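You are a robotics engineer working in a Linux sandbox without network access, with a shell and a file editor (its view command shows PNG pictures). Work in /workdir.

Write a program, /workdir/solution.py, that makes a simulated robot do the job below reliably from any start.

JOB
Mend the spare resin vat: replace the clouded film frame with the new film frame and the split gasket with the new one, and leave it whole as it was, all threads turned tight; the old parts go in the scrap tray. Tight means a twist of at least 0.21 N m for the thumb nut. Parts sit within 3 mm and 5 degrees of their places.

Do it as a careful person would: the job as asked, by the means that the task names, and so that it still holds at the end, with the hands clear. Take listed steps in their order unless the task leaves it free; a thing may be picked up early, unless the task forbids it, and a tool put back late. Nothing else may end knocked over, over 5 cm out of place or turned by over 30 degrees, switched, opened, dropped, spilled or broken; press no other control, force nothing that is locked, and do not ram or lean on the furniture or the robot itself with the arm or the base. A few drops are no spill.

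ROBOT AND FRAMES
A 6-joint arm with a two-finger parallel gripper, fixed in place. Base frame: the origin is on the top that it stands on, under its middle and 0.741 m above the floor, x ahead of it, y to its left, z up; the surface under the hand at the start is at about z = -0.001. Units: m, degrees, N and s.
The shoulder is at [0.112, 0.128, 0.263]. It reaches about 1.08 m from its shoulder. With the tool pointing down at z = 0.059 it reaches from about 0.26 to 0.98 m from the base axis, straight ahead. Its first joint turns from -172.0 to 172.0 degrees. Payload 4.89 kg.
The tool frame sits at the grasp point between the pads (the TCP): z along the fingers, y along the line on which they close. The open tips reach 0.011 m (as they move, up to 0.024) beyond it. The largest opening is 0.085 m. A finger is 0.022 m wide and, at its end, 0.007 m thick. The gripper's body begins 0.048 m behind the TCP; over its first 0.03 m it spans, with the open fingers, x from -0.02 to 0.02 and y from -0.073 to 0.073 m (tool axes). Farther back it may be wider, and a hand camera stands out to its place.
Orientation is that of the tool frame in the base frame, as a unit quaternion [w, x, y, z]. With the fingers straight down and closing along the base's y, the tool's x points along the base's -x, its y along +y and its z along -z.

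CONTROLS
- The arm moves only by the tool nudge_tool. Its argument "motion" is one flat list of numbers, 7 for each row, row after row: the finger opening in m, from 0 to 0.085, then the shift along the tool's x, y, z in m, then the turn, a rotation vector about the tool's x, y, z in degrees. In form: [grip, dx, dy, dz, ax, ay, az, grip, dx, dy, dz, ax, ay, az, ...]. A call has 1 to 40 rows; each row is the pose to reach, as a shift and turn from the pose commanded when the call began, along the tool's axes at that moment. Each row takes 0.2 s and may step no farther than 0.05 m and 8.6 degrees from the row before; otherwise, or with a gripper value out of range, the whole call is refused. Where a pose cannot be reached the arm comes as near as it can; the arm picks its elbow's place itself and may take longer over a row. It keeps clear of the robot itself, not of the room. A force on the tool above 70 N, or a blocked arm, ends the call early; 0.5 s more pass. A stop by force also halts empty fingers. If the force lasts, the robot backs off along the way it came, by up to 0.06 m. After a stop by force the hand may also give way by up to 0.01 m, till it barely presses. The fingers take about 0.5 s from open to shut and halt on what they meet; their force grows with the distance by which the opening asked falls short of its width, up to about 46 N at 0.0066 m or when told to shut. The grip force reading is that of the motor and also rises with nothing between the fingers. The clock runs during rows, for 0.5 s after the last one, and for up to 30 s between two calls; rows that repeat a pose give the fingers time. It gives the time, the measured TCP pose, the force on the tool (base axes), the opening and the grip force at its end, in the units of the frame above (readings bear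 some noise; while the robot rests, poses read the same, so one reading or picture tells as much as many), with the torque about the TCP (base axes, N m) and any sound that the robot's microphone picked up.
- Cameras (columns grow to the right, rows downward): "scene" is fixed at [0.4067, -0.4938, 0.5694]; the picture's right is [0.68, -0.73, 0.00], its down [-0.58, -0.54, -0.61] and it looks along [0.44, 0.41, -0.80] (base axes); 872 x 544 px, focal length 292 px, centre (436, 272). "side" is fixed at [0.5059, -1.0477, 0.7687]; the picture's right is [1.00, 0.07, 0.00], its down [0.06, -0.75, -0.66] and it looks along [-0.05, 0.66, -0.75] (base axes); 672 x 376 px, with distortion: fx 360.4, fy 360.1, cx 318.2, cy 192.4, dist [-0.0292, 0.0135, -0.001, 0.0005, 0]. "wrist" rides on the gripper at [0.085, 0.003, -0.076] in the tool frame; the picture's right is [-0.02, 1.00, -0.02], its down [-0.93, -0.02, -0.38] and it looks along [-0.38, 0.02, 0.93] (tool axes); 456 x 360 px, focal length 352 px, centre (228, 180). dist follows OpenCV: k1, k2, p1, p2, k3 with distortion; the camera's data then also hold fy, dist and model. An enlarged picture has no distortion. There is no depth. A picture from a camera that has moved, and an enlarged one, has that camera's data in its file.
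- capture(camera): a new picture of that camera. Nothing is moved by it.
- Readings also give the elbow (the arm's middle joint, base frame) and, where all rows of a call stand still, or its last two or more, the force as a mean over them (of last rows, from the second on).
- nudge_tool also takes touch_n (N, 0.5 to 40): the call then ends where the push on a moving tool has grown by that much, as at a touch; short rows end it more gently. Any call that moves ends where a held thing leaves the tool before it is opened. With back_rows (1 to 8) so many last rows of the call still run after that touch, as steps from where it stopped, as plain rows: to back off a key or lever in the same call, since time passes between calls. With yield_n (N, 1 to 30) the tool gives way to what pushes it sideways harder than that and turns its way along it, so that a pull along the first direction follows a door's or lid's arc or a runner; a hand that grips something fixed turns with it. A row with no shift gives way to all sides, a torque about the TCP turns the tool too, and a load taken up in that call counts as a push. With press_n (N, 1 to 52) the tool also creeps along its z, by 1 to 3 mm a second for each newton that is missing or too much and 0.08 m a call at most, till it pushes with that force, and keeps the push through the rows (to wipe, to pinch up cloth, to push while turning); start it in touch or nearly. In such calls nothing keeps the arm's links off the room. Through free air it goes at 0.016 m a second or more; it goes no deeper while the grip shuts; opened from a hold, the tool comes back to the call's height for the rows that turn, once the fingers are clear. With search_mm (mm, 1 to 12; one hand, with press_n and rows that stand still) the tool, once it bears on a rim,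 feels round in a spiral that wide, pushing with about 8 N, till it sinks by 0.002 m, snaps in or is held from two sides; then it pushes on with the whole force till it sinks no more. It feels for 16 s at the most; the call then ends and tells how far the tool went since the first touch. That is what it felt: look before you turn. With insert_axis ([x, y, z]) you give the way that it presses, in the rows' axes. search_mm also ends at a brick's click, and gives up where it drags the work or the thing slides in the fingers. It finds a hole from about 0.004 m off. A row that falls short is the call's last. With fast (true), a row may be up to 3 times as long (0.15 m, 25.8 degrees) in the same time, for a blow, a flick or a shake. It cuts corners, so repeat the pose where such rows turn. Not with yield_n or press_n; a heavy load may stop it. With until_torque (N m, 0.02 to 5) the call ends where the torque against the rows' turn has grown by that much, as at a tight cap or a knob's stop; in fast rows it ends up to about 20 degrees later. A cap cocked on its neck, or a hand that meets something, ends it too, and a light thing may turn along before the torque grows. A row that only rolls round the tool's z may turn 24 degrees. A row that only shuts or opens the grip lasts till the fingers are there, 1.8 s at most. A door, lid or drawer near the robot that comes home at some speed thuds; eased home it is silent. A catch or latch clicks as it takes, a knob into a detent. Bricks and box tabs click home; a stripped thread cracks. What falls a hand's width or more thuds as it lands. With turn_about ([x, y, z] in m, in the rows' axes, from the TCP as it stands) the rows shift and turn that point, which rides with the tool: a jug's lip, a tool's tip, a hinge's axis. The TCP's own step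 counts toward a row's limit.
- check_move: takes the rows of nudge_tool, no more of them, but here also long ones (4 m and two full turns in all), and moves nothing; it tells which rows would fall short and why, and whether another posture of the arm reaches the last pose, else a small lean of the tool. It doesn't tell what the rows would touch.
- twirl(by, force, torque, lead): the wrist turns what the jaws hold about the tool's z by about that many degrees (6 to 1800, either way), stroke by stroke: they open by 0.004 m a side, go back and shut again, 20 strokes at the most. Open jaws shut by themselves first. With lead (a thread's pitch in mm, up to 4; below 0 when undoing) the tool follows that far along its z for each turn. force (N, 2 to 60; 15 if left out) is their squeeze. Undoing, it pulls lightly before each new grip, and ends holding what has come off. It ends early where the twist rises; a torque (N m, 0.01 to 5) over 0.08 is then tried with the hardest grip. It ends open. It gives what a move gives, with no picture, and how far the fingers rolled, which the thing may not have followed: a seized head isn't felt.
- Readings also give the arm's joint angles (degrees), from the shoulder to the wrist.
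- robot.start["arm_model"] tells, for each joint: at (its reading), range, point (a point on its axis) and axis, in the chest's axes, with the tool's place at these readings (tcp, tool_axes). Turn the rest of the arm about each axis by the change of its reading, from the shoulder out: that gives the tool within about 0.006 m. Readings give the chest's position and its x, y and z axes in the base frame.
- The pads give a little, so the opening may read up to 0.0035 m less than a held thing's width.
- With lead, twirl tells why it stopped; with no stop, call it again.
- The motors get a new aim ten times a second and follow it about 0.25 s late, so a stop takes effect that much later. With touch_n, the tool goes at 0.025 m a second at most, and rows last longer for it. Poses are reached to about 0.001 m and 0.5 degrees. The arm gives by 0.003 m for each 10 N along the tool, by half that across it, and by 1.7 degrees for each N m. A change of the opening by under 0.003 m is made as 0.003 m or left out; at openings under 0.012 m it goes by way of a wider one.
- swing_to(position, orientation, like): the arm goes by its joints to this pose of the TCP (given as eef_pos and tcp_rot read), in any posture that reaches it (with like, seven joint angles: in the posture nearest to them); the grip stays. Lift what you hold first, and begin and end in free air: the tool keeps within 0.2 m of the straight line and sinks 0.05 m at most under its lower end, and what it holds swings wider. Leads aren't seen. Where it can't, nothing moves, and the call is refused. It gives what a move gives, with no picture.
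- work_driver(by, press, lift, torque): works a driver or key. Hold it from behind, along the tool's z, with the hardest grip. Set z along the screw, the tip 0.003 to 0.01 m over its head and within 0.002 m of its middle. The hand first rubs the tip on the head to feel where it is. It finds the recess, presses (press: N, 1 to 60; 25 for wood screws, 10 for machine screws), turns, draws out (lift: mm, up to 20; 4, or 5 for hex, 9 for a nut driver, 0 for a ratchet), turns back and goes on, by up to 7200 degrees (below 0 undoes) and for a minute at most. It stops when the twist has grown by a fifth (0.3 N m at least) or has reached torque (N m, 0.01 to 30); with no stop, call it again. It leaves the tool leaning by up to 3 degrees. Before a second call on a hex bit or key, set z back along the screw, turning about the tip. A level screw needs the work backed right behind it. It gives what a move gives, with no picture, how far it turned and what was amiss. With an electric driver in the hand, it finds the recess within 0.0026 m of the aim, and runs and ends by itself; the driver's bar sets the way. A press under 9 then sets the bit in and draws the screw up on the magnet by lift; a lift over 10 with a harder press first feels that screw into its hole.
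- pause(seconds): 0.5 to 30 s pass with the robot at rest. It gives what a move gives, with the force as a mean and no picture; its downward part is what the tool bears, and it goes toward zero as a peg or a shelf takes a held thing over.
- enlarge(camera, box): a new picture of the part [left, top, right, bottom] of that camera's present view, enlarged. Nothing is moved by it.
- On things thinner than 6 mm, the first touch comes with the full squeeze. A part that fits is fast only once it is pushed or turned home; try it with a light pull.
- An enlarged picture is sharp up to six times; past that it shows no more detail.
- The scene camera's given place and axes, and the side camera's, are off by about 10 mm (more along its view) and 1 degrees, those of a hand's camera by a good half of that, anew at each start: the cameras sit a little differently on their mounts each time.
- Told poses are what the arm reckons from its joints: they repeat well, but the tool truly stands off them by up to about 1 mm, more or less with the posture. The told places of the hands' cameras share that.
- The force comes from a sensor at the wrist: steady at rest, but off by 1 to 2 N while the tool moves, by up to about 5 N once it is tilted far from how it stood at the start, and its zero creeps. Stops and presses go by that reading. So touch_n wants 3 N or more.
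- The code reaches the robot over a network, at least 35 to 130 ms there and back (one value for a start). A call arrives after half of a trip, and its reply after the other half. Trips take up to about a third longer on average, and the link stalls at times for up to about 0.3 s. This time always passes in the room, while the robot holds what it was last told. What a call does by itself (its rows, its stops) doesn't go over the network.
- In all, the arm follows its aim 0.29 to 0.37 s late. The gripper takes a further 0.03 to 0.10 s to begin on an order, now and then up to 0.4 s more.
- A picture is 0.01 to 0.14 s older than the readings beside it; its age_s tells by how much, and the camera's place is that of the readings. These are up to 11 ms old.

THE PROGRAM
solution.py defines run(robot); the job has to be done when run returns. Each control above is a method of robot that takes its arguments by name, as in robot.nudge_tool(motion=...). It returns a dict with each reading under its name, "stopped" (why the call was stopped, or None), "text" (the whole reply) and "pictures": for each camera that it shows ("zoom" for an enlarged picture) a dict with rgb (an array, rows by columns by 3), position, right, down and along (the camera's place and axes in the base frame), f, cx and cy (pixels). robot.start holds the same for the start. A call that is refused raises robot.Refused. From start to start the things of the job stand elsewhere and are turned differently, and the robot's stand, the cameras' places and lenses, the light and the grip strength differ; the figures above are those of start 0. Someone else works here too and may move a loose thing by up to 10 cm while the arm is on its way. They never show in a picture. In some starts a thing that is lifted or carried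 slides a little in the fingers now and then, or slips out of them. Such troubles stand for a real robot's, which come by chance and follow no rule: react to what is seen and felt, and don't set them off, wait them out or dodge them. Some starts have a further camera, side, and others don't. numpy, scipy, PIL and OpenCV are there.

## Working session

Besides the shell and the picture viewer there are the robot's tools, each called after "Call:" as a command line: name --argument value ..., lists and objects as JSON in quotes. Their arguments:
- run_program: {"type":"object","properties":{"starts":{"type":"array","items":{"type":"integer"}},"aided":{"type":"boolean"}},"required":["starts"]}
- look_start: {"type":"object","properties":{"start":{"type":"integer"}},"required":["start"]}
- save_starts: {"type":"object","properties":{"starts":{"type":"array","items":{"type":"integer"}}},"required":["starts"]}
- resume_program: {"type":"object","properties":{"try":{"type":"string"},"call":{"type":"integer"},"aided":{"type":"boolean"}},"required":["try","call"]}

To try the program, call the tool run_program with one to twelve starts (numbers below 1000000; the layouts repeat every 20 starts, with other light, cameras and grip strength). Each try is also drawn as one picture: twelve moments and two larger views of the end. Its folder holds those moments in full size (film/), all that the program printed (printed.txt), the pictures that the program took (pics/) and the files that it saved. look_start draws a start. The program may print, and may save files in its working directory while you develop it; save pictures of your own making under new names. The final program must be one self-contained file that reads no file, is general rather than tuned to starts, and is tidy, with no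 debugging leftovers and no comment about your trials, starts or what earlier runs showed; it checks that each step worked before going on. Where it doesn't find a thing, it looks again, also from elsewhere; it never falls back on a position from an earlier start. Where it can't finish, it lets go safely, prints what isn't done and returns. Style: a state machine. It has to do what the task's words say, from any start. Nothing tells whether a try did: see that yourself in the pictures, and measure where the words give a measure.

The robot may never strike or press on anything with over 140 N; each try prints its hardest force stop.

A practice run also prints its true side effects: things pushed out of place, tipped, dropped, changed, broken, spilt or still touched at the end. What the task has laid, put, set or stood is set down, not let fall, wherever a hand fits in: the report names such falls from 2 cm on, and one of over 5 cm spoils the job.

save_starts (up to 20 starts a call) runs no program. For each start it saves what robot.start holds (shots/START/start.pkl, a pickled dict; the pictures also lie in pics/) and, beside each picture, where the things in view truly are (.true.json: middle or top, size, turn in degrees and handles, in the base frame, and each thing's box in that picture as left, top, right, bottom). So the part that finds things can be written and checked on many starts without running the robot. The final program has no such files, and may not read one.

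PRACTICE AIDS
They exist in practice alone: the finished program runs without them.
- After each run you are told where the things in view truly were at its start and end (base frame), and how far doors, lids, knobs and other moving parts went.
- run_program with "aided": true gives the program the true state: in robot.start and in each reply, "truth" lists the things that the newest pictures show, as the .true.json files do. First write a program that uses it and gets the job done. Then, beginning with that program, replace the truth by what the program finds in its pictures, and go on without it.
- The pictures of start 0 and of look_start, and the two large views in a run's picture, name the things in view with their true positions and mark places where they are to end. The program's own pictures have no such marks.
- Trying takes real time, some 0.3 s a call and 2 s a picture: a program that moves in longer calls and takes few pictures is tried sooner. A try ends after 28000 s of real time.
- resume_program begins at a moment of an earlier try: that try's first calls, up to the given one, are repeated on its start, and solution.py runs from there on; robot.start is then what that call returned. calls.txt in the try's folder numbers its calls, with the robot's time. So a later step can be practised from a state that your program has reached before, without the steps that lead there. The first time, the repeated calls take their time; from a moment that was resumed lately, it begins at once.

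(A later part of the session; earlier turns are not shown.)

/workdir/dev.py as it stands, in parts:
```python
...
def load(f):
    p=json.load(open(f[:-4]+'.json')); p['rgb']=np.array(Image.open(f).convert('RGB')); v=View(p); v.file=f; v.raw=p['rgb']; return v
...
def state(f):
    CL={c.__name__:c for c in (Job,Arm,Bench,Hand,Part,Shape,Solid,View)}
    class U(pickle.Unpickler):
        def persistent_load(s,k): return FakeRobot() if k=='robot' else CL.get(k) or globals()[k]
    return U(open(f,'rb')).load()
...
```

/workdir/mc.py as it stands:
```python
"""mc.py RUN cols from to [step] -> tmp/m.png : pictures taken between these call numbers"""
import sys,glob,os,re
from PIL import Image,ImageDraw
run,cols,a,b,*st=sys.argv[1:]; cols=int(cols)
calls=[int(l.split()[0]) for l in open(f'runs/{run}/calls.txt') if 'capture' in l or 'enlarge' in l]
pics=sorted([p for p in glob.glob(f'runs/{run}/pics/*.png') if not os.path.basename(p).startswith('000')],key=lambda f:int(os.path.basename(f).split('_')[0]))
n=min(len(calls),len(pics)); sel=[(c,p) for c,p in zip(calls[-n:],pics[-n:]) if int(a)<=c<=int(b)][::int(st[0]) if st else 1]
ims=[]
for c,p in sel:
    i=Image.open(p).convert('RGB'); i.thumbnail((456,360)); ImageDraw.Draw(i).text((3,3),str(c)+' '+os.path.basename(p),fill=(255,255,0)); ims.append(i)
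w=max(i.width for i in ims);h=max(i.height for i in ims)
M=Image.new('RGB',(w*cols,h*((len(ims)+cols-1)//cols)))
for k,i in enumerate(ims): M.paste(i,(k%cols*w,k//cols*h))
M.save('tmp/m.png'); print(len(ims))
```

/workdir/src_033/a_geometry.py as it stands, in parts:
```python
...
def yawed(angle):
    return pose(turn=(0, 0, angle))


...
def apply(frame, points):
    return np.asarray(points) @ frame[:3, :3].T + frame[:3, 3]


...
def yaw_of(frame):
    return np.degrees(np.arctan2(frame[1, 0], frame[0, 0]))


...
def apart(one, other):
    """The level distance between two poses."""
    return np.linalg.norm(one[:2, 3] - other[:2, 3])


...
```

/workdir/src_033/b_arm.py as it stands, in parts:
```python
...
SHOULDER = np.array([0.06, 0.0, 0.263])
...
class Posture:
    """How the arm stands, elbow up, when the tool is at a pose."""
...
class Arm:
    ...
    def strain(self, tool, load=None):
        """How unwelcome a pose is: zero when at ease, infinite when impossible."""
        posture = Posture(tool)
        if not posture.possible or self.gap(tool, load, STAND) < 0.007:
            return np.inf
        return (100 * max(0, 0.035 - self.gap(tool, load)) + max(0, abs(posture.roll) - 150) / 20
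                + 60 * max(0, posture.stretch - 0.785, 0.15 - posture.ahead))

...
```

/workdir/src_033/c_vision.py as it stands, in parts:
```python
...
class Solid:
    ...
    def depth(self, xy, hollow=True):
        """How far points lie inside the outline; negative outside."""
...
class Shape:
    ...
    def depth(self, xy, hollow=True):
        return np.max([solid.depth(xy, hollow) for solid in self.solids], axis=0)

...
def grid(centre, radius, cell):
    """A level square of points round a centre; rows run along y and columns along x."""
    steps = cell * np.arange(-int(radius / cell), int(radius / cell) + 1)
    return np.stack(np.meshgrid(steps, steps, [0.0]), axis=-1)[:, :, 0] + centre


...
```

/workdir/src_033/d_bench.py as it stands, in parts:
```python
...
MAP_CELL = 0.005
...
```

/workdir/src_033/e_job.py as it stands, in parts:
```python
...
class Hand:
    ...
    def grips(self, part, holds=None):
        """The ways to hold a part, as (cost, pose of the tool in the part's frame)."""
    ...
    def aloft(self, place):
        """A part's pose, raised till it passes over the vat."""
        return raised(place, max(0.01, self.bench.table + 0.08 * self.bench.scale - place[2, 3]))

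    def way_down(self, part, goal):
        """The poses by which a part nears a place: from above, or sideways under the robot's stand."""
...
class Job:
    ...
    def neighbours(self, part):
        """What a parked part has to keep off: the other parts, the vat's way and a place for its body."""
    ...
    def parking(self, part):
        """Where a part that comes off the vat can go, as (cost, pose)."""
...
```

View /workdir/tmp/m.png

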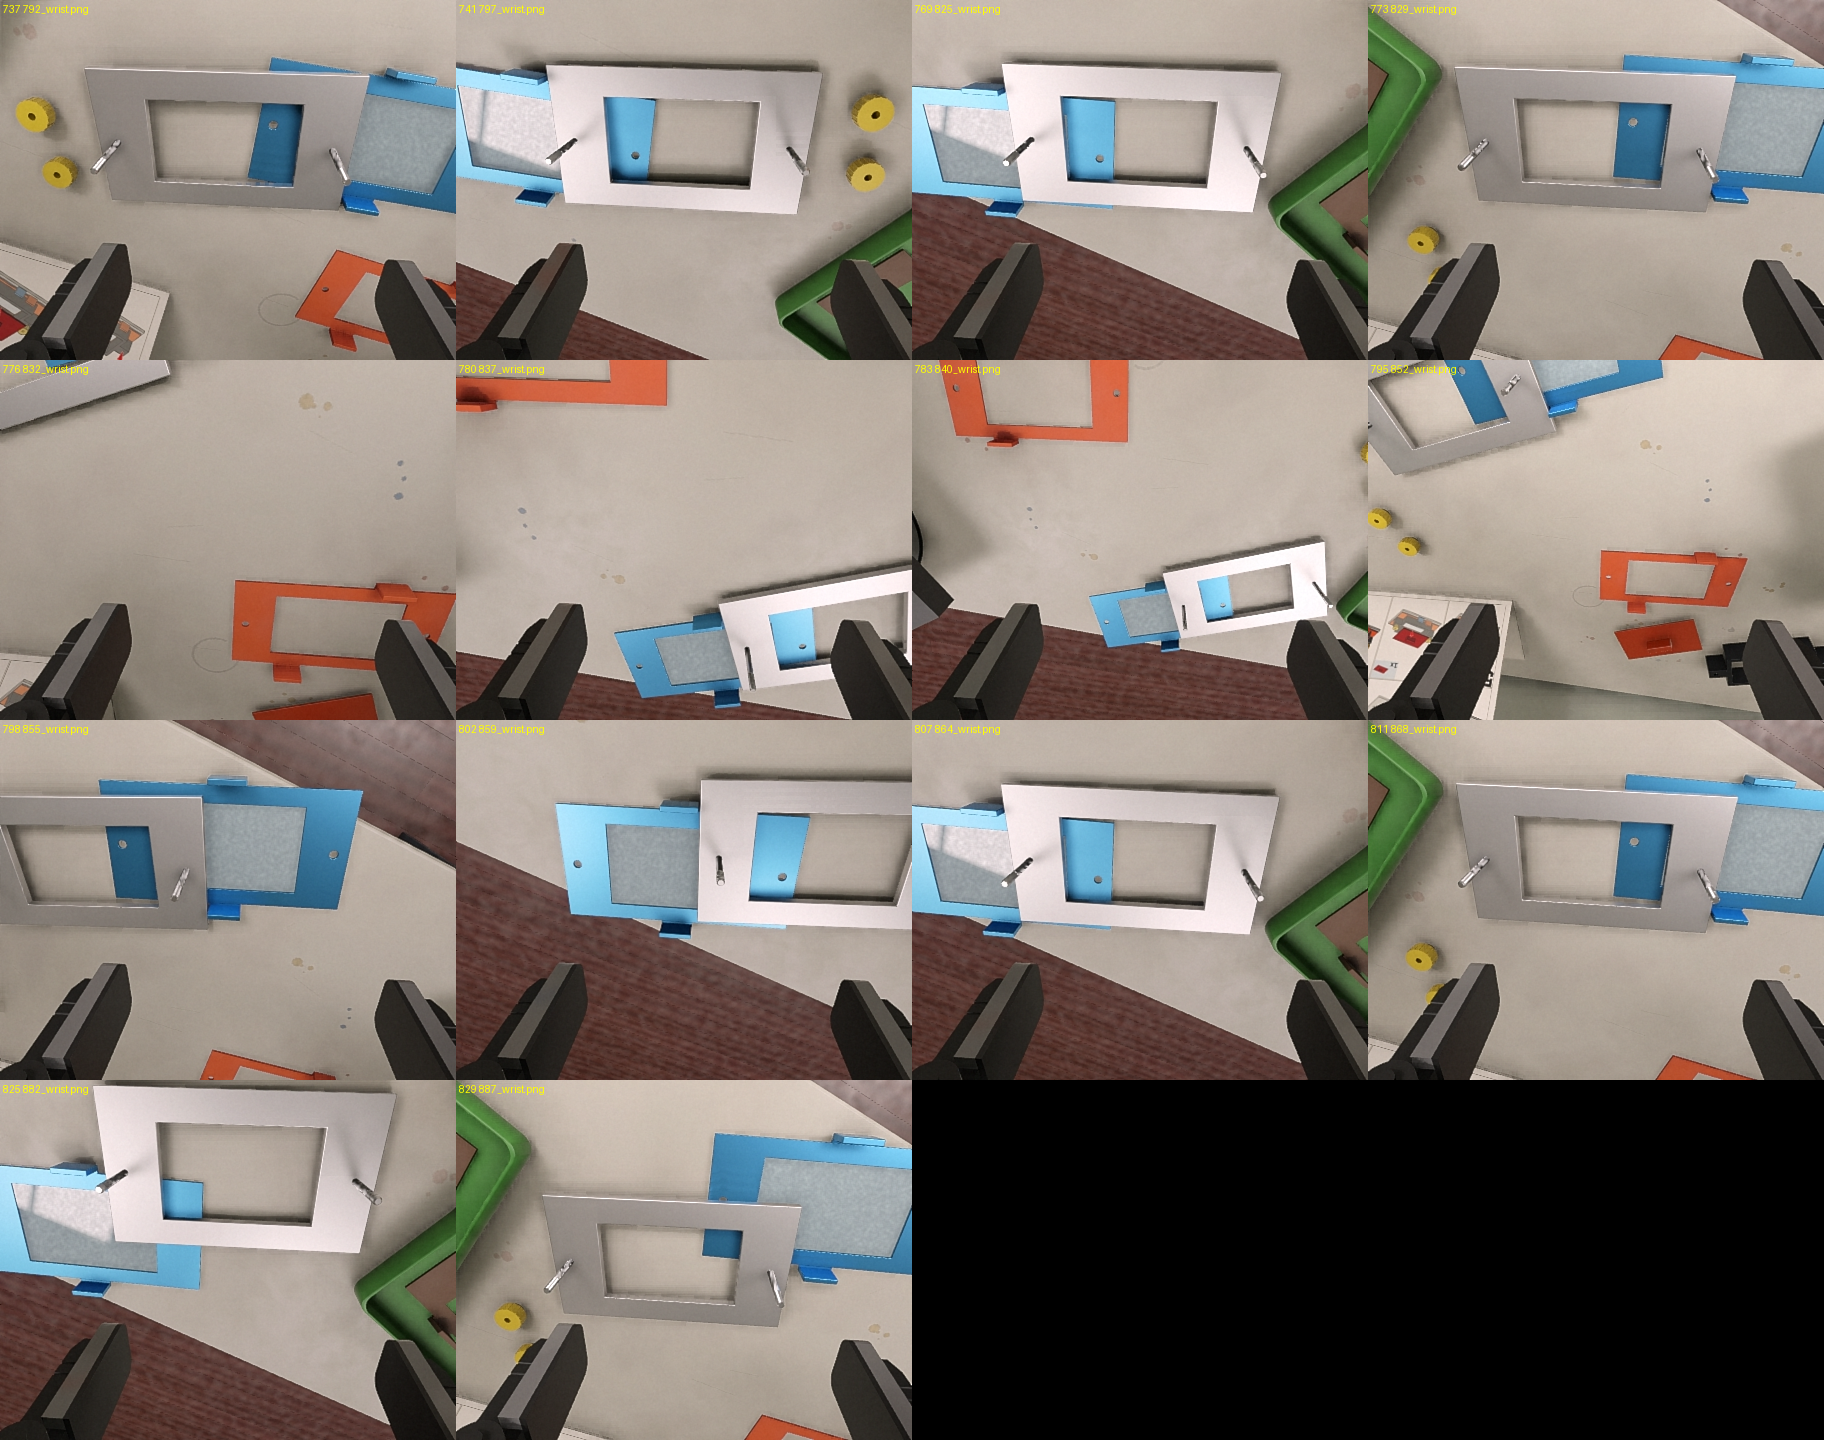

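```bash
cd /workdir && ./lf 033_start43 505 560 | cut -c1-150 | grep -v "w 0.085" | head -40; echo ....; ./lf 033_start43 655 672 | cut -c1-170;  echo ....; ./lf 033_start43 785 857 | cut -c1-190 | grep -v "w 0.085"
```

```text
[507 742s] found thumb nut (468.7,-36.5,-2.8 y160.8 t0.0) 
[509 742s] plan thumb nut grip (0.0,0.0,29.6 y0.0 t0.0) goal (698.5,51.9,47.5 y99.0 t0.0) strain [0.0, 0.0]
[511 746s] . n 12 [0.4684, -0.0367, 0.1089] j6 -5.0 F [-0.2, -0.3, 1.0] T [0.07, 0.01, 0.01] w 0.0355 
[512 747s] . n 2 [0.4686, -0.0368, 0.0569] j6 -4.9 F [-0.2, -0.1, 0.9] T [0.03, 0.0, 0.01] w 0.0355 
[513 750s] . n 8 {'touch_n': 6} [0.4692, -0.0363, 0.0268] j6 -4.8 F [-0.3, 0.2, 0.6] T [-0.02, -0.02, -0.01] w 0.0355 
[514 751s] . n 1 [0.4692, -0.0363, 0.0268] j6 -4.8 F [-0.56, 0.11, 0.79] T [0.05, -0.06, 0.0] w 0.0248 
[515 753s] . n 21 {'touch_n': 7} [0.469, -0.0364, 0.0587] j6 -4.8 F [-0.2, 0.1, 0.3] T [0.02, -0.01, -0.02] w 0.0 stopped in row 9: the held thing lef
[515 753s] SETBACK screw_on stopped in row 9: the held thing left the tool; the commanded pose is now the measured one
[515 753s] RECOVER
[516 754s] . n 1 [0.469, -0.0364, 0.0589] j6 -4.8 F [-0.08, 0.16, 0.11] T [0.01, 0.02, -0.01] w 0.0109 
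[517 755s] . n 3 [0.4684, -0.0362, 0.1087] j6 -4.8 F [0.0, -0.3, -0.1] T [0.07, 0.03, 0.0] w 0.0109 
[517 755s] STATE tighten the first nut
[524 765s] found vat body (608.5,38.4,13.6 y9.2 t0.0) 
[531 774s] found thumb nut (469.2,-39.0,-2.8 y160.8 t0.0) 
[533 774s] plan thumb nut grip (0.0,0.0,29.6 y0.0 t0.0) goal (698.5,51.9,47.5 y99.0 t0.0) strain [0.0, 0.0]
[535 778s] . n 12 [0.4691, -0.0388, 0.1088] j6 -5.3 F [-0.3, -0.4, 0.7] T [0.06, -0.01, 0.0] w 0.0352 
[536 779s] . n 2 [0.4694, -0.0388, 0.0567] j6 -5.2 F [-0.3, -0.3, 0.7] T [0.05, -0.02, 0.01] w 0.0352 
[537 782s] . n 8 {'touch_n': 6} [0.4697, -0.0392, 0.0268] j6 -5.2 F [-1.0, 0.2, 1.1] T [-0.01, -0.1, 0.0] w 0.0352 
[538 783s] . n 1 [0.4697, -0.0393, 0.0268] j6 -5.5 F [-0.31, 0.11, 1.19] T [0.0, 0.04, 0.0] w 0.0 
[538 783s] SETBACK screw_on the fingers did not get the thumb nut
[538 783s] RECOVER
[539 784s] . n 1 [0.4697, -0.0393, 0.0268] j6 -5.5 F [-0.11, 0.01, 1.19] T [0.02, 0.02, 0.01] w 0.0109 
[540 786s] . n 4 [0.4694, -0.039, 0.1091] j6 -5.5 F [-0.7, -0.5, 0.3] T [0.1, -0.08, -0.02] w 0.0109 
[540 786s] STATE tighten the first nut
[547 795s] found vat body (608.4,38.5,13.6 y9.2 t0.0) 
....
[655 980s] plan thumb nut grip (-0.0,0.0,29.6 y90.0 t0.0) goal (518.3,23.3,47.5 y9.0 t0.0) strain [0.0, 0.0]
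[657 984s] . n 13 [0.7192, 0.1538, 0.1089] j6 -17.5 F [-0.6, -0.6, 1.4] T [0.09, -0.05, 0.01] w 0.0355 
[658 985s] . n 2 [0.7199, 0.154, 0.057] j6 -17.4 F [-0.3, -0.3, 1.3] T [0.05, -0.03, 0.01] w 0.0355 
[659 987s] . n 8 {'touch_n': 6} [0.7198, 0.1537, 0.0267] j6 -17.4 F [-0.1, -0.3, 1.0] T [0.04, 0.01, 0.0] w 0.0355 
[660 989s] . n 1 [0.7198, 0.1538, 0.0267] j6 -17.4 F [-0.67, -0.62, 1.29] T [0.16, -0.06, 0.0] w 0.0248 
[661 994s] . n 21 {'touch_n': 7} [0.7194, 0.1528, 0.1088] j6 -17.5 F [-0.4, -0.1, 0.3] T [0.03, -0.02, 0.0] w 0.0248 
[663 998s] . n 14 [0.5186, 0.0234, 0.1087] j6 66.8 F [0.1, 0.1, 1.0] T [0.01, 0.03, 0.0] w 0.0245 
[664 1000s] . n 9 {'touch_n': 4} [0.5186, 0.0235, 0.0854] j6 66.9 F [-0.2, -0.1, 0.8] T [0.03, 0.02, 0.01] w 0.0245 TOUCH r9
[664 1000s] lowered thumb nut 1.1
[664 1000s] swing [-168. 168.]
[665 1001s] . n 1 [0.5186, 0.0234, 0.0855] j6 66.9 F [-0.14, 0.03, 0.78] T [0.02, 0.0, 0.01] w 0.0245 
[666 1003s] . n 8 {'press_n': 3} [0.5182, 0.0232, 0.0832] j6 156.7 F [-0.2, -0.9, 1.0] T [0.15, 0.03, 0.01] w 0.0245 
[667 1004s] . p 0 {'seconds': 0.5} [0.5182, 0.0232, 0.0831] j6 156.7 F [-0.25, -0.81, 0.91] T [0.13, 0.0, 0.01] w 0.0245 
[668 1005s] . n 1 [0.5183, 0.0234, 0.0862] j6 156.7 F [0.2, 0.0, 0.3] T [0.03, 0.05, 0.0] w 0.0245 
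[669 1006s] . p 0 {'seconds': 0.5} [0.5183, 0.0234, 0.0858] j6 156.7 F [0.08, -0.13, 0.25] T [0.05, 0.06, 0.01] w 0.0245 
[669 1006s] SETBACK screw_on the thumb nut does not take the thread
[669 1006s] RECOVER
[670 1008s] . n 6 {'touch_n': 7} [0.5182, 0.0234, 0.1088] j6 156.7 F [-0.6, -0.3, 0.8] T [0.05, -0.05, -0.01] w 0.0245 
[671 1008s] plan thumb nut grip (-0.0,0.0,29.6 y90.0 t0.0) goal (588.4,138.7,-2.8 y-35.8 t0.0) strain [np.float64(0.34), 0.0]
....
[788 1216s] found vat body (519.7,27.5,13.6 y9.3 t0.0) 
[794 1226s] found dust cover (63.9,373.7,-2.8 y-55.3 t0.0) 
[796 1226s] plan dust cover grip (-0.0,-0.0,37.3 y180.0 t0.0) goal (518.4,28.7,41.3 y9.7 t0.0) strain [0.0, 0.0]
[798 1228s] . n 2 [0.0638, 0.3734, 0.1171] j6 123.7 F [-0.1, -0.4, 0.9] T [0.08, 0.01, 0.02] w 0.0248 
[799 1229s] . n 2 [0.0637, 0.3739, 0.0645] j6 123.7 F [-0.2, -0.8, 1.4] T [0.14, 0.0, 0.03] w 0.0248 
[800 1231s] . n 8 {'touch_n': 6} [0.0637, 0.3735, 0.0338] j6 123.7 F [-0.3, -0.4, 1.3] T [0.08, -0.01, 0.03] w 0.0248 
[801 1232s] . n 1 [0.0637, 0.3735, 0.0338] j6 123.7 F [-0.35, -0.38, 1.68] T [-0.07, -0.04, -0.01] w 0.0136 
[802 1237s] . n 21 {'touch_n': 7} [0.0639, 0.374, 0.116] j6 123.7 F [-0.3, -0.2, 0.0] T [0.06, 0.0, 0.01] w 0.0136 
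[805 1243s] . n 22 [0.5183, 0.029, 0.3008] j6 -22.8 F [-0.1, 0.0, -0.1] T [0.02, 0.04, 0.0] w 0.0136 
[806 1244s] . n 4 [0.5181, 0.0282, 0.1174] j6 -23.0 F [-0.4, -1.1, 0.2] T [0.19, -0.03, 0.02] w 0.0136 
[807 1247s] . n 12 {'touch_n': 4} [0.5194, 0.0284, 0.086] j6 -22.5 F [-0.1, -2.9, -0.6] T [-0.09, -0.05, -0.16] w 0.0136 TOUCH r10
[808 1248s] . n 4 {'touch_n': 4} [0.519, 0.0282, 0.0826] j6 -23.0 F [-0.3, -2.2, 1.0] T [0.17, -0.16, -0.07] w 0.0136 TOUCH r4
[809 1249s] . n 4 {'touch_n': 4} [0.519, 0.0282, 0.0826] j6 -23.0 F [-0.2, -3.3, 1.2] T [0.07, -0.06, -0.12] w 0.0136 TOUCH r2
[809 1249s] lowered dust cover 4.0
[810 1267s] . n 3 {'press_n': 4, 'search_mm': 5} [0.5205, 0.0279, 0.0823] j6 -24.4 F [0.07, -0.87, 3.21] T [-0.32, 0.19, -0.26] w 0.0136 the tool went since the first touch: [
[811 1268s] . n 3 {'touch_n': 4} [0.5207, 0.0283, 0.0823] j6 -23.8 F [-2.8, -2.7, 1.2] T [0.13, -0.02, -0.11] w 0.0136 TOUCH r2
[812 1269s] . n 3 {'touch_n': 4} [0.5207, 0.0284, 0.0823] j6 -23.7 F [-3.3, -3.4, 2.8] T [0.12, -0.08, -0.01] w 0.0136 TOUCH r2
[812 1269s] lowered dust cover 3.7
[813 1272s] . n 3 {'press_n': 4, 'search_mm': 5} [0.5197, 0.0269, 0.082] j6 -25.4 F [-2.73, -3.42, 4.14] T [0.04, -0.04, -0.09] w 0.0139 stopped in row 3: it sank and bears ag
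[814 1273s] . n 3 {'touch_n': 4} [0.5201, 0.027, 0.082] j6 -24.8 F [-0.3, -0.8, 2.2] T [-0.02, 0.09, -0.19] w 0.0136 TOUCH r2
[815 1274s] . n 3 {'touch_n': 4} [0.52, 0.0272, 0.082] j6 -24.5 F [-0.2, -0.4, 2.2] T [0.11, -0.16, 0.05] w 0.0136 TOUCH r2
[815 1274s] lowered dust cover 3.4
[815 1274s] SETBACK put_on the dust cover does not go into its seat
[815 1274s] RECOVER
[816 1276s] . n 9 {'touch_n': 7} [0.5212, 0.0273, 0.1162] j6 -24.0 F [-1.0, -0.2, 0.1] T [0.03, -0.11, 0.0] w 0.0136 
[817 1276s] plan dust cover grip (-0.0,-0.0,37.3 y180.0 t0.0) goal (498.4,168.7,-2.8 y10.9 t0.0) strain [0.0, 0.0]
[819 1278s] . n 4 [0.4986, 0.1689, 0.1161] j6 -5.8 F [-0.6, -0.6, -0.2] T [0.11, -0.07, 0.01] w 0.0136 
[820 1284s] . n 22 {'touch_n': 4} [0.4993, 0.1687, 0.0383] j6 -6.3 F [-0.5, -0.3, 0.0] T [0.05, -0.02, 0.01] w 0.0136 TOUCH r22
[821 1284s] . n 3 {'touch_n': 4} [0.499, 0.1688, 0.0379] j6 -6.4 F [-0.6, 0.0, 0.9] T [0.01, -0.15, 0.04] w 0.0136 TOUCH r2
[821 1284s] lowered dust cover 3.4
[822 1286s] . n 1 [0.4991, 0.1688, 0.0378] j6 -6.4 F [-0.38, -0.07, 0.65] T [0.01, -0.02, 0.01] w 0.0248 
[823 1287s] . n 3 [0.4986, 0.1688, 0.1094] j6 -6.4 F [-0.3, -0.2, 0.8] T [0.02, -0.01, 0.0] w 0.0248 
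[823 1287s] STATE fit the cover
[830 1298s] found vat body (519.0,27.3,13.6 y10.4 t0.0) 
[837 1307s] found dust cover (498.2,168.7,-2.8 y11.0 t0.0) 
[839 1307s] plan dust cover grip (-0.0,-0.0,37.3 y180.0 t0.0) goal (519.0,27.3,41.3 y10.4 t0.0) strain [0.0, 0.0]
[841 1311s] . n 13 [0.4984, 0.1684, 0.117] j6 -6.6 F [-0.6, -0.4, 1.0] T [0.07, -0.05, 0.02] w 0.0245 
[842 1312s] . n 2 [0.4979, 0.1685, 0.0646] j6 -6.5 F [-0.6, 0.3, 1.3] T [-0.03, -0.06, 0.02] w 0.0245 
[843 1314s] . n 8 {'touch_n': 6} [0.498, 0.1687, 0.0345] j6 -6.5 F [0.0, 0.5, 1.5] T [-0.06, 0.03, 0.01] w 0.0245 
[844 1316s] . n 1 [0.498, 0.1687, 0.0344] j6 -6.5 F [-0.35, 0.38, 1.79] T [-0.07, -0.02, 0.02] w 0.0136 
[845 1321s] . n 21 {'touch_n': 7} [0.4979, 0.1684, 0.1161] j6 -6.5 F [-0.2, -0.2, 0.0] T [0.05, -0.01, 0.0] w 0.0136 
[847 1323s] . n 4 [0.5194, 0.0274, 0.1166] j6 -23.9 F [-0.3, 0.4, 0.0] T [-0.05, -0.01, 0.01] w 0.0136 
[848 1326s] . n 12 {'touch_n': 4} [0.5196, 0.0274, 0.0785] j6 -23.9 F [-0.7, 0.7, 2.4] T [-0.12, -0.12, 0.02] w 0.0136 TOUCH r12
[848 1326s] lowered dust cover -0.1
[849 1327s] . n 1 [0.5195, 0.0274, 0.0785] j6 -23.9 F [-0.24, 0.38, 1.63] T [-0.06, 0.01, 0.02] w 0.0248 
[850 1328s] . n 2 [0.5194, 0.0276, 0.109] j6 -23.9 F [-0.6, -0.3, 0.4] T [0.06, -0.03, -0.01] w 0.0248 
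[857 1339s] found dust cover (519.6,27.3,41.3 y10.5 t0.0) 
```

```bash
cd /workdir && ./lf 033_start48 425 500 | cut -c1-170 | grep -v "w 0.085"; echo; ./lf 033_start53 0 700 | grep -A32 "STATE scrap the split" | cut -c1-170 | grep -v "w 0.085"
```

```text
[426 598s] found new frame (314.6,-540.5,0.3 y133.0 t0.0) 
[433 608s] found new gasket (320.1,-218.2,-9.5 y136.4 t0.0) 
[435 608s] plan new gasket grip (38.0,54.5,30.3 y180.0 t0.0) goal (314.3,-540.2,3.2 y132.9 t0.0) strain [0.0, 0.0]
[437 614s] . n 22 [0.2699, -0.2318, 0.1308] j6 41.0 F [0.5, 0.4, 0.5] T [-0.05, 0.09, 0.02] w 0.0151 
[438 618s] . n 15 [0.2544, -0.2314, 0.0984] j6 147.1 F [0.1, 0.8, 0.7] T [-0.1, 0.02, 0.03] w 0.0151 
[439 619s] . n 2 [0.2547, -0.2305, 0.0515] j6 147.6 F [0.1, 0.6, 0.2] T [-0.09, 0.02, 0.02] w 0.0151 
[440 621s] . n 8 {'touch_n': 6} [0.2547, -0.2318, 0.0209] j6 147.5 F [-0.6, 0.8, 0.6] T [-0.11, -0.08, 0.03] w 0.0151 
[441 622s] . n 1 [0.2547, -0.2318, 0.021] j6 147.5 F [-0.04, 0.54, 0.91] T [0.0, 0.1, 0.02] w 0.0049 
[442 627s] . n 20 {'touch_n': 7} [0.2552, -0.2317, 0.0988] j6 147.6 F [0.3, 0.8, -0.6] T [-0.12, 0.07, 0.01] w 0.0049 
[444 630s] . n 9 [0.2485, -0.5494, 0.099] j6 142.3 F [0.0, 0.9, -0.1] T [-0.14, 0.05, 0.01] w 0.0049 
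[445 633s] . n 19 {'touch_n': 4} [0.2488, -0.5501, 0.0632] j6 142.4 F [-0.1, 0.5, -0.3] T [-0.09, 0.08, 0.0] w 0.0049 TOUCH r12
[446 634s] . n 10 {'touch_n': 4} [0.2486, -0.5505, 0.0623] j6 142.5 F [-0.3, 0.3, 0.8] T [-0.05, -0.01, 0.01] w 0.0049 TOUCH r3
[446 634s] lowered new gasket 28.8
[447 656s] . n 3 {'press_n': 4, 'search_mm': 5} [0.2487, -0.5442, 0.0338] j6 144.8 F [0.0, 0.55, 2.36] T [-0.18, 0.0, -0.14] w 0.0049 the tool went since the first touch:
[448 657s] . n 3 {'touch_n': 4} [0.2485, -0.5445, 0.0339] j6 144.6 F [1.1, -2.2, 1.7] T [0.04, 0.25, -0.15] w 0.0049 TOUCH r2
[449 658s] . n 3 {'touch_n': 4} [0.2483, -0.5449, 0.0339] j6 143.9 F [2.5, -2.6, 0.6] T [-0.16, 0.03, -0.2] w 0.0049 TOUCH r2
[449 658s] lowered new gasket 0.4
[450 659s] . n 1 [0.2483, -0.5449, 0.0338] j6 144.1 F [0.35, 0.86, 0.08] T [-0.13, 0.08, 0.01] w 0.016 
[451 660s] . n 3 [0.2478, -0.5439, 0.0973] j6 143.0 F [0.4, 1.0, 0.0] T [-0.12, 0.05, -0.01] w 0.016 
[458 670s] found new gasket (314.5,-537.4,3.2 y131.2 t0.0) 
[458 670s] SETBACK put_on the new gasket is not in its seat
[458 670s] RECOVER
[460 672s] STATE fit the new gasket
[460 672s] STATE fit the new gasket
[470 687s] found new gasket (314.6,-537.6,3.2 y131.3 t0.0) 
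[472 687s] plan new gasket grip (-38.0,-54.5,30.3 y0.0 t0.0) goal (258.2,-326.3,-9.5 y171.3 t0.0) strain [0.0, 0.0]
[474 692s] . n 12 [0.3804, -0.5296, 0.0983] j6 -22.4 F [0.2, 0.5, -0.5] T [-0.06, 0.01, 0.02] w 0.0151 
[475 692s] . n 1 [0.3803, -0.5303, 0.0635] j6 -22.6 F [0.5, 0.6, -0.2] T [-0.07, 0.09, 0.0] w 0.0151 
[476 695s] . n 8 {'touch_n': 6} [0.3804, -0.5304, 0.0333] j6 -22.6 F [0.5, 0.4, 0.0] T [-0.05, 0.07, 0.03] w 0.0151 
[477 696s] . n 1 [0.3805, -0.5304, 0.0331] j6 -22.6 F [0.2, 0.51, 0.09] T [0.01, 0.07, 0.02] w 0.0049 
[478 700s] . n 17 {'touch_n': 7} [0.3807, -0.5303, 0.0988] j6 -22.6 F [0.6, 0.1, -0.5] T [-0.01, 0.05, 0.0] w 0.0049 
[480 702s] . n 7 [0.3029, -0.2778, 0.0975] j6 -61.2 F [0.4, 0.0, -0.5] T [0.03, 0.02, 0.0] w 0.0049 
[481 707s] . n 22 {'touch_n': 4} [0.3041, -0.2785, 0.0198] j6 -61.1 F [1.0, 0.5, -0.3] T [-0.09, 0.08, 0.04] w 0.0049 TOUCH r22
[481 707s] lowered new gasket -1.1
[482 708s] . n 1 [0.3041, -0.2785, 0.0197] j6 -61.1 F [0.44, 0.45, -0.07] T [-0.11, 0.08, -0.01] w 0.016 
[483 710s] . n 4 [0.3032, -0.2772, 0.0981] j6 -61.2 F [0.5, 0.9, -0.3] T [-0.13, 0.08, 0.0] w 0.016 
[490 719s] found new frame (315.3,-539.0,0.3 y131.0 t0.0) 
[496 725s] found new gasket (258.1,-326.6,-9.5 y171.2 t0.0) 
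[498 725s] plan new gasket grip (-38.0,-54.5,30.3 y0.0 t0.0) goal (315.3,-539.0,3.2 y131.0 t0.0) strain [0.0, 0.0]
[500 731s] . n 22 [0.3021, -0.2857, 0.1083] j6 -40.2 F [-0.3, -0.1, 0.2] T [0.01, -0.05, 0.01] w 0.0148 

[291 405s] STATE scrap the split gasket
[297 412s] tray (180.8,-281.8,-0.9 y98.7 t0.0) None
[304 423s] found split gasket (160.5,-664.8,12.0 y119.0 t0.0) 
[306 423s] plan split gasket grip (38.6,55.4,30.4 y0.0 t0.0) goal (190.0,-342.0,2.1 y8.7 t0.0) strain [0.0, np.float64(0.04)]
[308 428s] . n 13 [0.0927, -0.6582, 0.1086] j6 -37.8 F [0.2, 0.1, 0.1] T [-0.03, 0.05, 0.0] w 0.0152 
[309 429s] . n 1 [0.0935, -0.6579, 0.0723] j6 -37.8 F [0.2, 0.0, -0.1] T [-0.01, 0.04, 0.03] w 0.0152 
[310 431s] . n 8 {'touch_n': 6} [0.0939, -0.6577, 0.0425] j6 -37.7 F [-0.3, 0.0, 0.0] T [-0.01, -0.05, 0.02] w 0.0152 
[311 432s] . n 1 [0.0939, -0.6577, 0.0424] j6 -37.7 F [-0.1, 0.05, 0.06] T [0.05, 0.01, 0.02] w 0.0047 
[312 436s] . n 17 {'touch_n': 7} [0.0933, -0.6578, 0.1088] j6 -37.8 F [0.0, 0.3, -0.9] T [-0.07, 0.03, 0.0] w 0.0047 
[314 440s] . n 15 [0.2189, -0.2809, 0.1092] j6 86.3 F [0.3, -0.2, -0.4] T [0.05, 0.05, 0.0] w 0.0047 
[315 445s] . n 22 {'touch_n': 4} [0.2189, -0.2812, 0.0328] j6 86.3 F [-0.8, 6.0, 17.8] T [0.21, -0.01, 0.01] w 0.0047 TOUCH r22
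[315 445s] lowered split gasket 0.3
[316 446s] . n 1 [0.2189, -0.2813, 0.0329] j6 86.3 F [0.09, 0.13, 0.44] T [-0.01, 0.04, 0.03] w 0.016 
[317 447s] . n 3 [0.2187, -0.2813, 0.1081] j6 86.3 F [0.3, 0.0, -0.5] T [-0.03, 0.07, -0.02] w 0.016 
[323 453s] tray (180.6,-281.5,-0.9 y98.7 t0.0) None
[323 453s] STATE scrap the clouded frame
[329 460s] tray (180.7,-281.5,-0.9 y98.7 t0.0) None
[336 471s] found clouded frame (160.7,-665.0,9.0 y119.0 t0.0) 
[338 471s] plan clouded frame grip (0.0,-55.4,30.4 y0.0 t0.0) goal (240.9,-272.3,2.1 y-81.3 t0.0) strain [0.0, np.float64(0.98)]
[340 476s] . n 13 [0.2091, -0.6383, 0.1085] j6 -27.6 F [0.2, 0.2, -0.1] T [-0.06, 0.04, 0.02] w 0.0152 
[341 477s] . n 1 [0.2093, -0.6377, 0.0692] j6 -27.7 F [-0.1, 0.2, -0.2] T [-0.05, -0.01, 0.03] w 0.0152 
[342 479s] . n 8 {'touch_n': 6} [0.2093, -0.6386, 0.04] j6 -27.7 F [0.1, 0.3, 0.0] T [-0.05, 0.03, 0.02] w 0.0152 
[343 480s] . n 1 [0.2094, -0.6386, 0.0399] j6 -27.7 F [-0.03, 0.3, 0.2] T [-0.08, -0.02, 0.0] w 0.0047 
[344 484s] . n 18 {'touch_n': 7} [0.2097, -0.6379, 0.1086] j6 -27.7 F [-0.1, 0.0, -1.2] T [0.01, -0.05, 0.03] w 0.0047 
[346 490s] . n 22 [0.2088, -0.3768, 0.2002] j6 121.5 F [0.2, -0.3, -0.9] T [-0.01, 0.05, 0.02] w 0.0047 
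[347 492s] . n 9 [0.1916, -0.2889, 0.1083] j6 171.2 F [0.0, 0.3, -1.0] T [-0.07, 0.07, 0.02] w 0.0047 
[348 495s] . n 9 {'touch_n': 5} [0.1915, -0.289, 0.0743] j6 171.1 F [0.1, 0.2, -0.7] T [-0.05, 0.08, 0.02] w 0.0047 
[349 496s] . n 3 {'touch_n': 5} [0.1868, -0.2814, 0.0746] j6 170.1 F [-0.1, -0.1, -0.9] T [-0.01, 0.04, 0.01] w 0.0047 
[350 499s] . n 13 {'touch_n': 4} [0.1863, -0.2807, 0.0448] j6 169.8 F [0.1, 0.1, -0.8] T [-0.07, 0.08, 0.01] w 0.0047 TOUCH r10
[351 500s] . n 6 {'touch_n': 4} [0.1864, -0.2802, 0.0427] j6 169.9 F [-0.6, 3.9, 11.2] T [0.14, -0.19, 0.09] w 0.0047 TOUCH r3
[352 501s] . n 5 {'touch_n': 4} [0.1866, -0.281, 0.0405] j6 169.4 F [-2.0, 7.1, 19.0] T [0.03, -0.1, 0.16] w 0.0047 TOUCH r3
[353 502s] . n 4 {'touch_n': 4} [0.1861, -0.2812, 0.0402] j6 169.0 F [0.1, 1.1, 1.6] T [-0.02, 0.07, 0.05] w 0.0047 TOUCH r2
[353 502s] lowered clouded frame 7.7
```

```bash
cd /workdir && cat > tmp/p53.py <<'E'
from dev import *
for f in ('runs/033_start53/state_291.pkl','runs/033_start53/state_323.pkl'):
    j=state(f); b=j.bench; h=j.hand
    if b.tray_size is None: j2=state('runs/033_start53/state_323.pkl'); b.tray,b.tray_size=j2.bench.tray,j2.bench.tray_size
    part=b.stack[-1]; print(part.name,b.tray_size)
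    for c,g in j.parking(part):
        way=h.way_down(part,g)+[g]
        s=[(round(max(j.arm.strain(p@gr,h.load(part,gr)) for p in way)+k+40*apart(g@gr,b.tray),1)) for k,gr in h.grips(part)]
        print(round(c,1),g[:2,3],round(yaw_of(g)),len(way),min(s))
E
./py tmp/p53.py; grep -h "plan clouded\|plan split" runs/029_start13/log.txt; python3 mc.py 033_start53 2 355 362
```

```text
split gasket [1.0717 0.964  1.    ]
0 [ 0.1204 -0.2907] 99 4 5.2
0 [ 0.1204 -0.2907] -81 4 5.2
0.9 [ 0.1898 -0.3417] -171 2 1.6
0.9 [ 0.1898 -0.3417] 9 2 1.6
0 [ 0.2408 -0.2724] -81 4 4.5
0 [ 0.2408 -0.2724] 99 4 4.5
0.9 [ 0.1714 -0.2213] 9 4 9.6
0.9 [ 0.1714 -0.2213] -171 4 9.6
clouded frame [1.0717 0.964  1.    ]
9.4 [ 0.1204 -0.2907] 99 4 3.3
9.4 [ 0.1204 -0.2907] -81 4 3.3
44.7 [ 0.1898 -0.3417] -171 2 2.9
44.7 [ 0.1898 -0.3417] 9 2 2.9
9.5 [ 0.2408 -0.2724] -81 4 2.1
9.5 [ 0.2408 -0.2724] 99 4 2.1
0.9 [ 0.1714 -0.2213] 9 4 inf
0.9 [ 0.1714 -0.2213] -171 4 inf
[283 372s]  plan split gasket grip (33.8,55.8,31.7 y0.0 t12.0) goal (242.4,-272.2,1.6 y98.7 t0.0) strain [0.0, np.float64(2.12)]
[305 406s]  plan clouded frame grip (0.0,55.8,30.0 y0.0 t0.0) goal (120.6,-291.3,1.6 y-81.3 t0.0) strain [0.0, np.float64(0.95)]
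2
```

View /workdir/tmp/m.png

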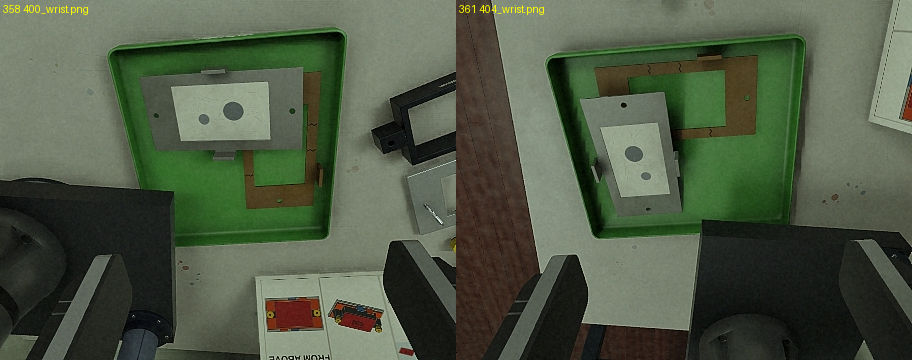

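```bash
cd /workdir && cat > tmp/p55.py <<'E'
from dev import *
j=state('runs/033_start55/state_80.pkl'); b=j.bench; h=j.hand; part=b.cover
def d(t): p=Posture(t); return f"{p.stretch:.3f}/{p.roll:.0f}/{j.arm.strain(t):.1f}"
print('pick',[d(h.aloft(part.place)@g) for k,g in h.grips(part)])
for c,p in j.parking(part)[:8]:
    print(round(c,1),p[:2,3],round(yaw_of(p)),[d(h.aloft(p)@g) for k,g in h.grips(part) if k>1.5])
room=b.room(j.neighbours(part),b.map)
r=np.linalg.norm((b.map-SHOULDER)[...,:2],axis=2)
patch=grid(np.zeros(3), b.scale*np.linalg.norm(part.shape.half),MAP_CELL)
for yaw in range(0,180,15):
    gap=cv2.erode(room,np.uint8(part.shape.depth(apply(yawed(-yaw),patch)[...,:2]/b.scale,False)>0))
    out=[]
    for lo,hi in((0,.5),(.5,.9),(.9,.97)):
        g=np.where((r>lo)&(r<hi),gap,-1); i=np.unravel_index(g.argmax(),g.shape); out.append((round(g.max(),4),b.map[i][:2].round(3)))
    print(yaw,out)
E
./py tmp/p55.py; grep -h "plan dust\|plan vat\|plan thumb" runs/029_start15/log.txt | cut -c1-150
```

```text
pick ['0.690/8/0.0', '0.746/8/0.0', '0.638/9/0.0', '0.804/7/1.2', '0.843/6/inf', '0.690/-172/inf', '0.638/-171/inf', '0.746/-172/inf', '0.593/-171/inf', '0.570/-172/inf']
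14.7 [ 0.0598 -0.9964] 114 ['1.002/-27/inf', '1.037/-24/inf', '0.796/147/7.3', '0.770/148/9.0']
15.2 [ 0.4448 -0.9614] 94 ['1.047/9/inf', '1.084/8/inf', '0.833/-169/inf', '0.807/-170/2.3']
15.4 [ 0.2698 -1.0064] -176 ['0.944/-83/inf', '0.951/-80/inf', '0.914/84/inf', '0.913/81/inf']
15.4 [ 0.3048 -1.0014] -176 ['0.950/-81/inf', '0.959/-78/inf', '0.913/86/inf', '0.911/83/inf']
15.5 [ 0.3348 -0.9964] -176 ['0.956/-79/inf', '0.966/-76/inf', '0.912/88/inf', '0.909/85/inf']
15.5 [ 0.2398 -1.0114] -176 ['0.939/-85/inf', '0.946/-82/inf', '0.917/82/inf', '0.917/79/inf']
15.5 [ 0.4048 -0.9714] 29 ['0.952/66/inf', '0.962/62/inf', '0.913/-102/inf', '0.910/-101/inf']
15.6 [ 0.2698 -1.0314] 94 ['1.068/0/inf', '1.106/0/inf', '0.845/-180/inf', '0.818/-180/inf']
0 [(np.float64(0.018), array([ 0.065, -0.286])), (np.float64(0.0), array([-0.02 , -0.896])), (np.float64(0.0), array([-0.02 , -0.966]))]
15 [(np.float64(0.018), array([ 0.065, -0.301])), (np.float64(0.0), array([-0.02 , -0.896])), (np.float64(0.0042), array([ 0.04 , -0.966]))]
30 [(np.float64(0.018), array([ 0.07 , -0.316])), (np.float64(0.0), array([-0.02 , -0.896])), (np.float64(0.005), array([ 0.03 , -0.966]))]
45 [(np.float64(0.01), array([ 0.075, -0.316])), (np.float64(0.0), array([-0.02 , -0.896])), (np.float64(0.0), array([-0.02 , -0.966]))]
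60 [(np.float64(0.005), array([ 0.06 , -0.311])), (np.float64(0.0), array([-0.02 , -0.896])), (np.float64(0.0), array([-0.02 , -0.966]))]
75 [(np.float64(0.005), array([ 0.05 , -0.311])), (np.float64(0.0), array([-0.02 , -0.896])), (np.float64(0.0), array([-0.02 , -0.966]))]
90 [(np.float64(0.01), array([ 0.04 , -0.306])), (np.float64(0.0), array([-0.02 , -0.896])), (np.float64(0.0), array([-0.02 , -0.966]))]
105 [(np.float64(0.01), array([ 0.03 , -0.311])), (np.float64(0.0), array([-0.02 , -0.896])), (np.float64(0.0), array([-0.02 , -0.966]))]
120 [(np.float64(0.01), array([ 0.035, -0.321])), (np.float64(0.0), array([-0.02 , -0.896])), (np.float64(0.0), array([-0.02 , -0.966]))]
135 [(np.float64(0.01), array([ 0.035, -0.316])), (np.float64(0.0), array([-0.02 , -0.896])), (np.float64(0.0), array([-0.02 , -0.966]))]
150 [(np.float64(0.0071), array([ 0.04 , -0.306])), (np.float64(0.0), array([-0.02 , -0.896])), (np.float64(0.0), array([-0.02 , -0.966]))]
165 [(np.float64(0.0112), array([ 0.055, -0.296])), (np.float64(0.0), array([-0.02 , -0.896])), (np.float64(0.0), array([-0.02 , -0.966]))]
[85 71s]  plan dust cover grip (5.1,0.0,39.6 y-0.0 t12.0) goal (68.8,-317.8,-3.9 y28.7 t0.0) strain [0.0, np.float64(2.0)]
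[102 98s]  plan vat body grip (-48.1,44.4,33.1 y0.0 t0.0) goal (408.8,-657.8,13.2 y96.9 t0.0) strain [0.0, 0.0]
[129 128s]  plan thumb nut grip (0.0,0.0,29.8 y0.0 t0.0) goal (397.4,-563.5,48.5 y96.9 t0.0) strain [0.0, 0.0]
[183 214s]  plan thumb nut grip (0.0,0.0,29.8 y0.0 t0.0) goal (298.8,-652.8,-3.9 y-38.0 t0.0) strain [np.float64(0.89), 0.0]
[201 238s]  plan thumb nut grip (0.0,0.0,29.8 y0.0 t0.0) goal (419.2,-752.8,48.5 y96.9 t0.0) strain [0.0, 0.0]
[247 311s]  plan thumb nut grip (0.0,0.0,29.8 y0.0 t0.0) goal (243.8,-657.8,-3.9 y-40.8 t0.0) strain [np.float64(0.9), 0.0]
[262 335s]  plan vat body grip (0.0,44.4,43.8 y0.0 t0.0) goal (93.8,-612.8,-3.9 y116.6 t0.0) strain [0.0, np.float64(2.27)]
[421 575s]  plan vat body grip (0.0,44.4,43.8 y0.0 t0.0) goal (407.2,-663.9,13.2 y95.4 t0.0) strain [np.float64(2.23), 0.0]
[443 606s]  plan thumb nut grip (0.0,0.0,29.8 y0.0 t0.0) goal (398.3,-569.1,48.5 y95.4 t0.0) strain [0.0, 0.0]
[517 728s]  plan thumb nut grip (0.0,0.0,29.8 y0.0 t0.0) goal (416.1,-758.7,48.5 y95.4 t0.0) strain [0.0, 0.0]
[572 831s]  plan vat body grip (-48.1,-44.4,43.8 y0.0 t0.0) goal (358.8,-762.8,13.2 y93.9 t0.0) strain [0.0, 0.0]
[628 878s]  plan dust cover grip (5.1,0.0,39.6 y-0.0 t12.0) goal (358.6,-758.0,42.1 y92.4 t0.0) strain [np.float64(2.05), 0.0]
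```

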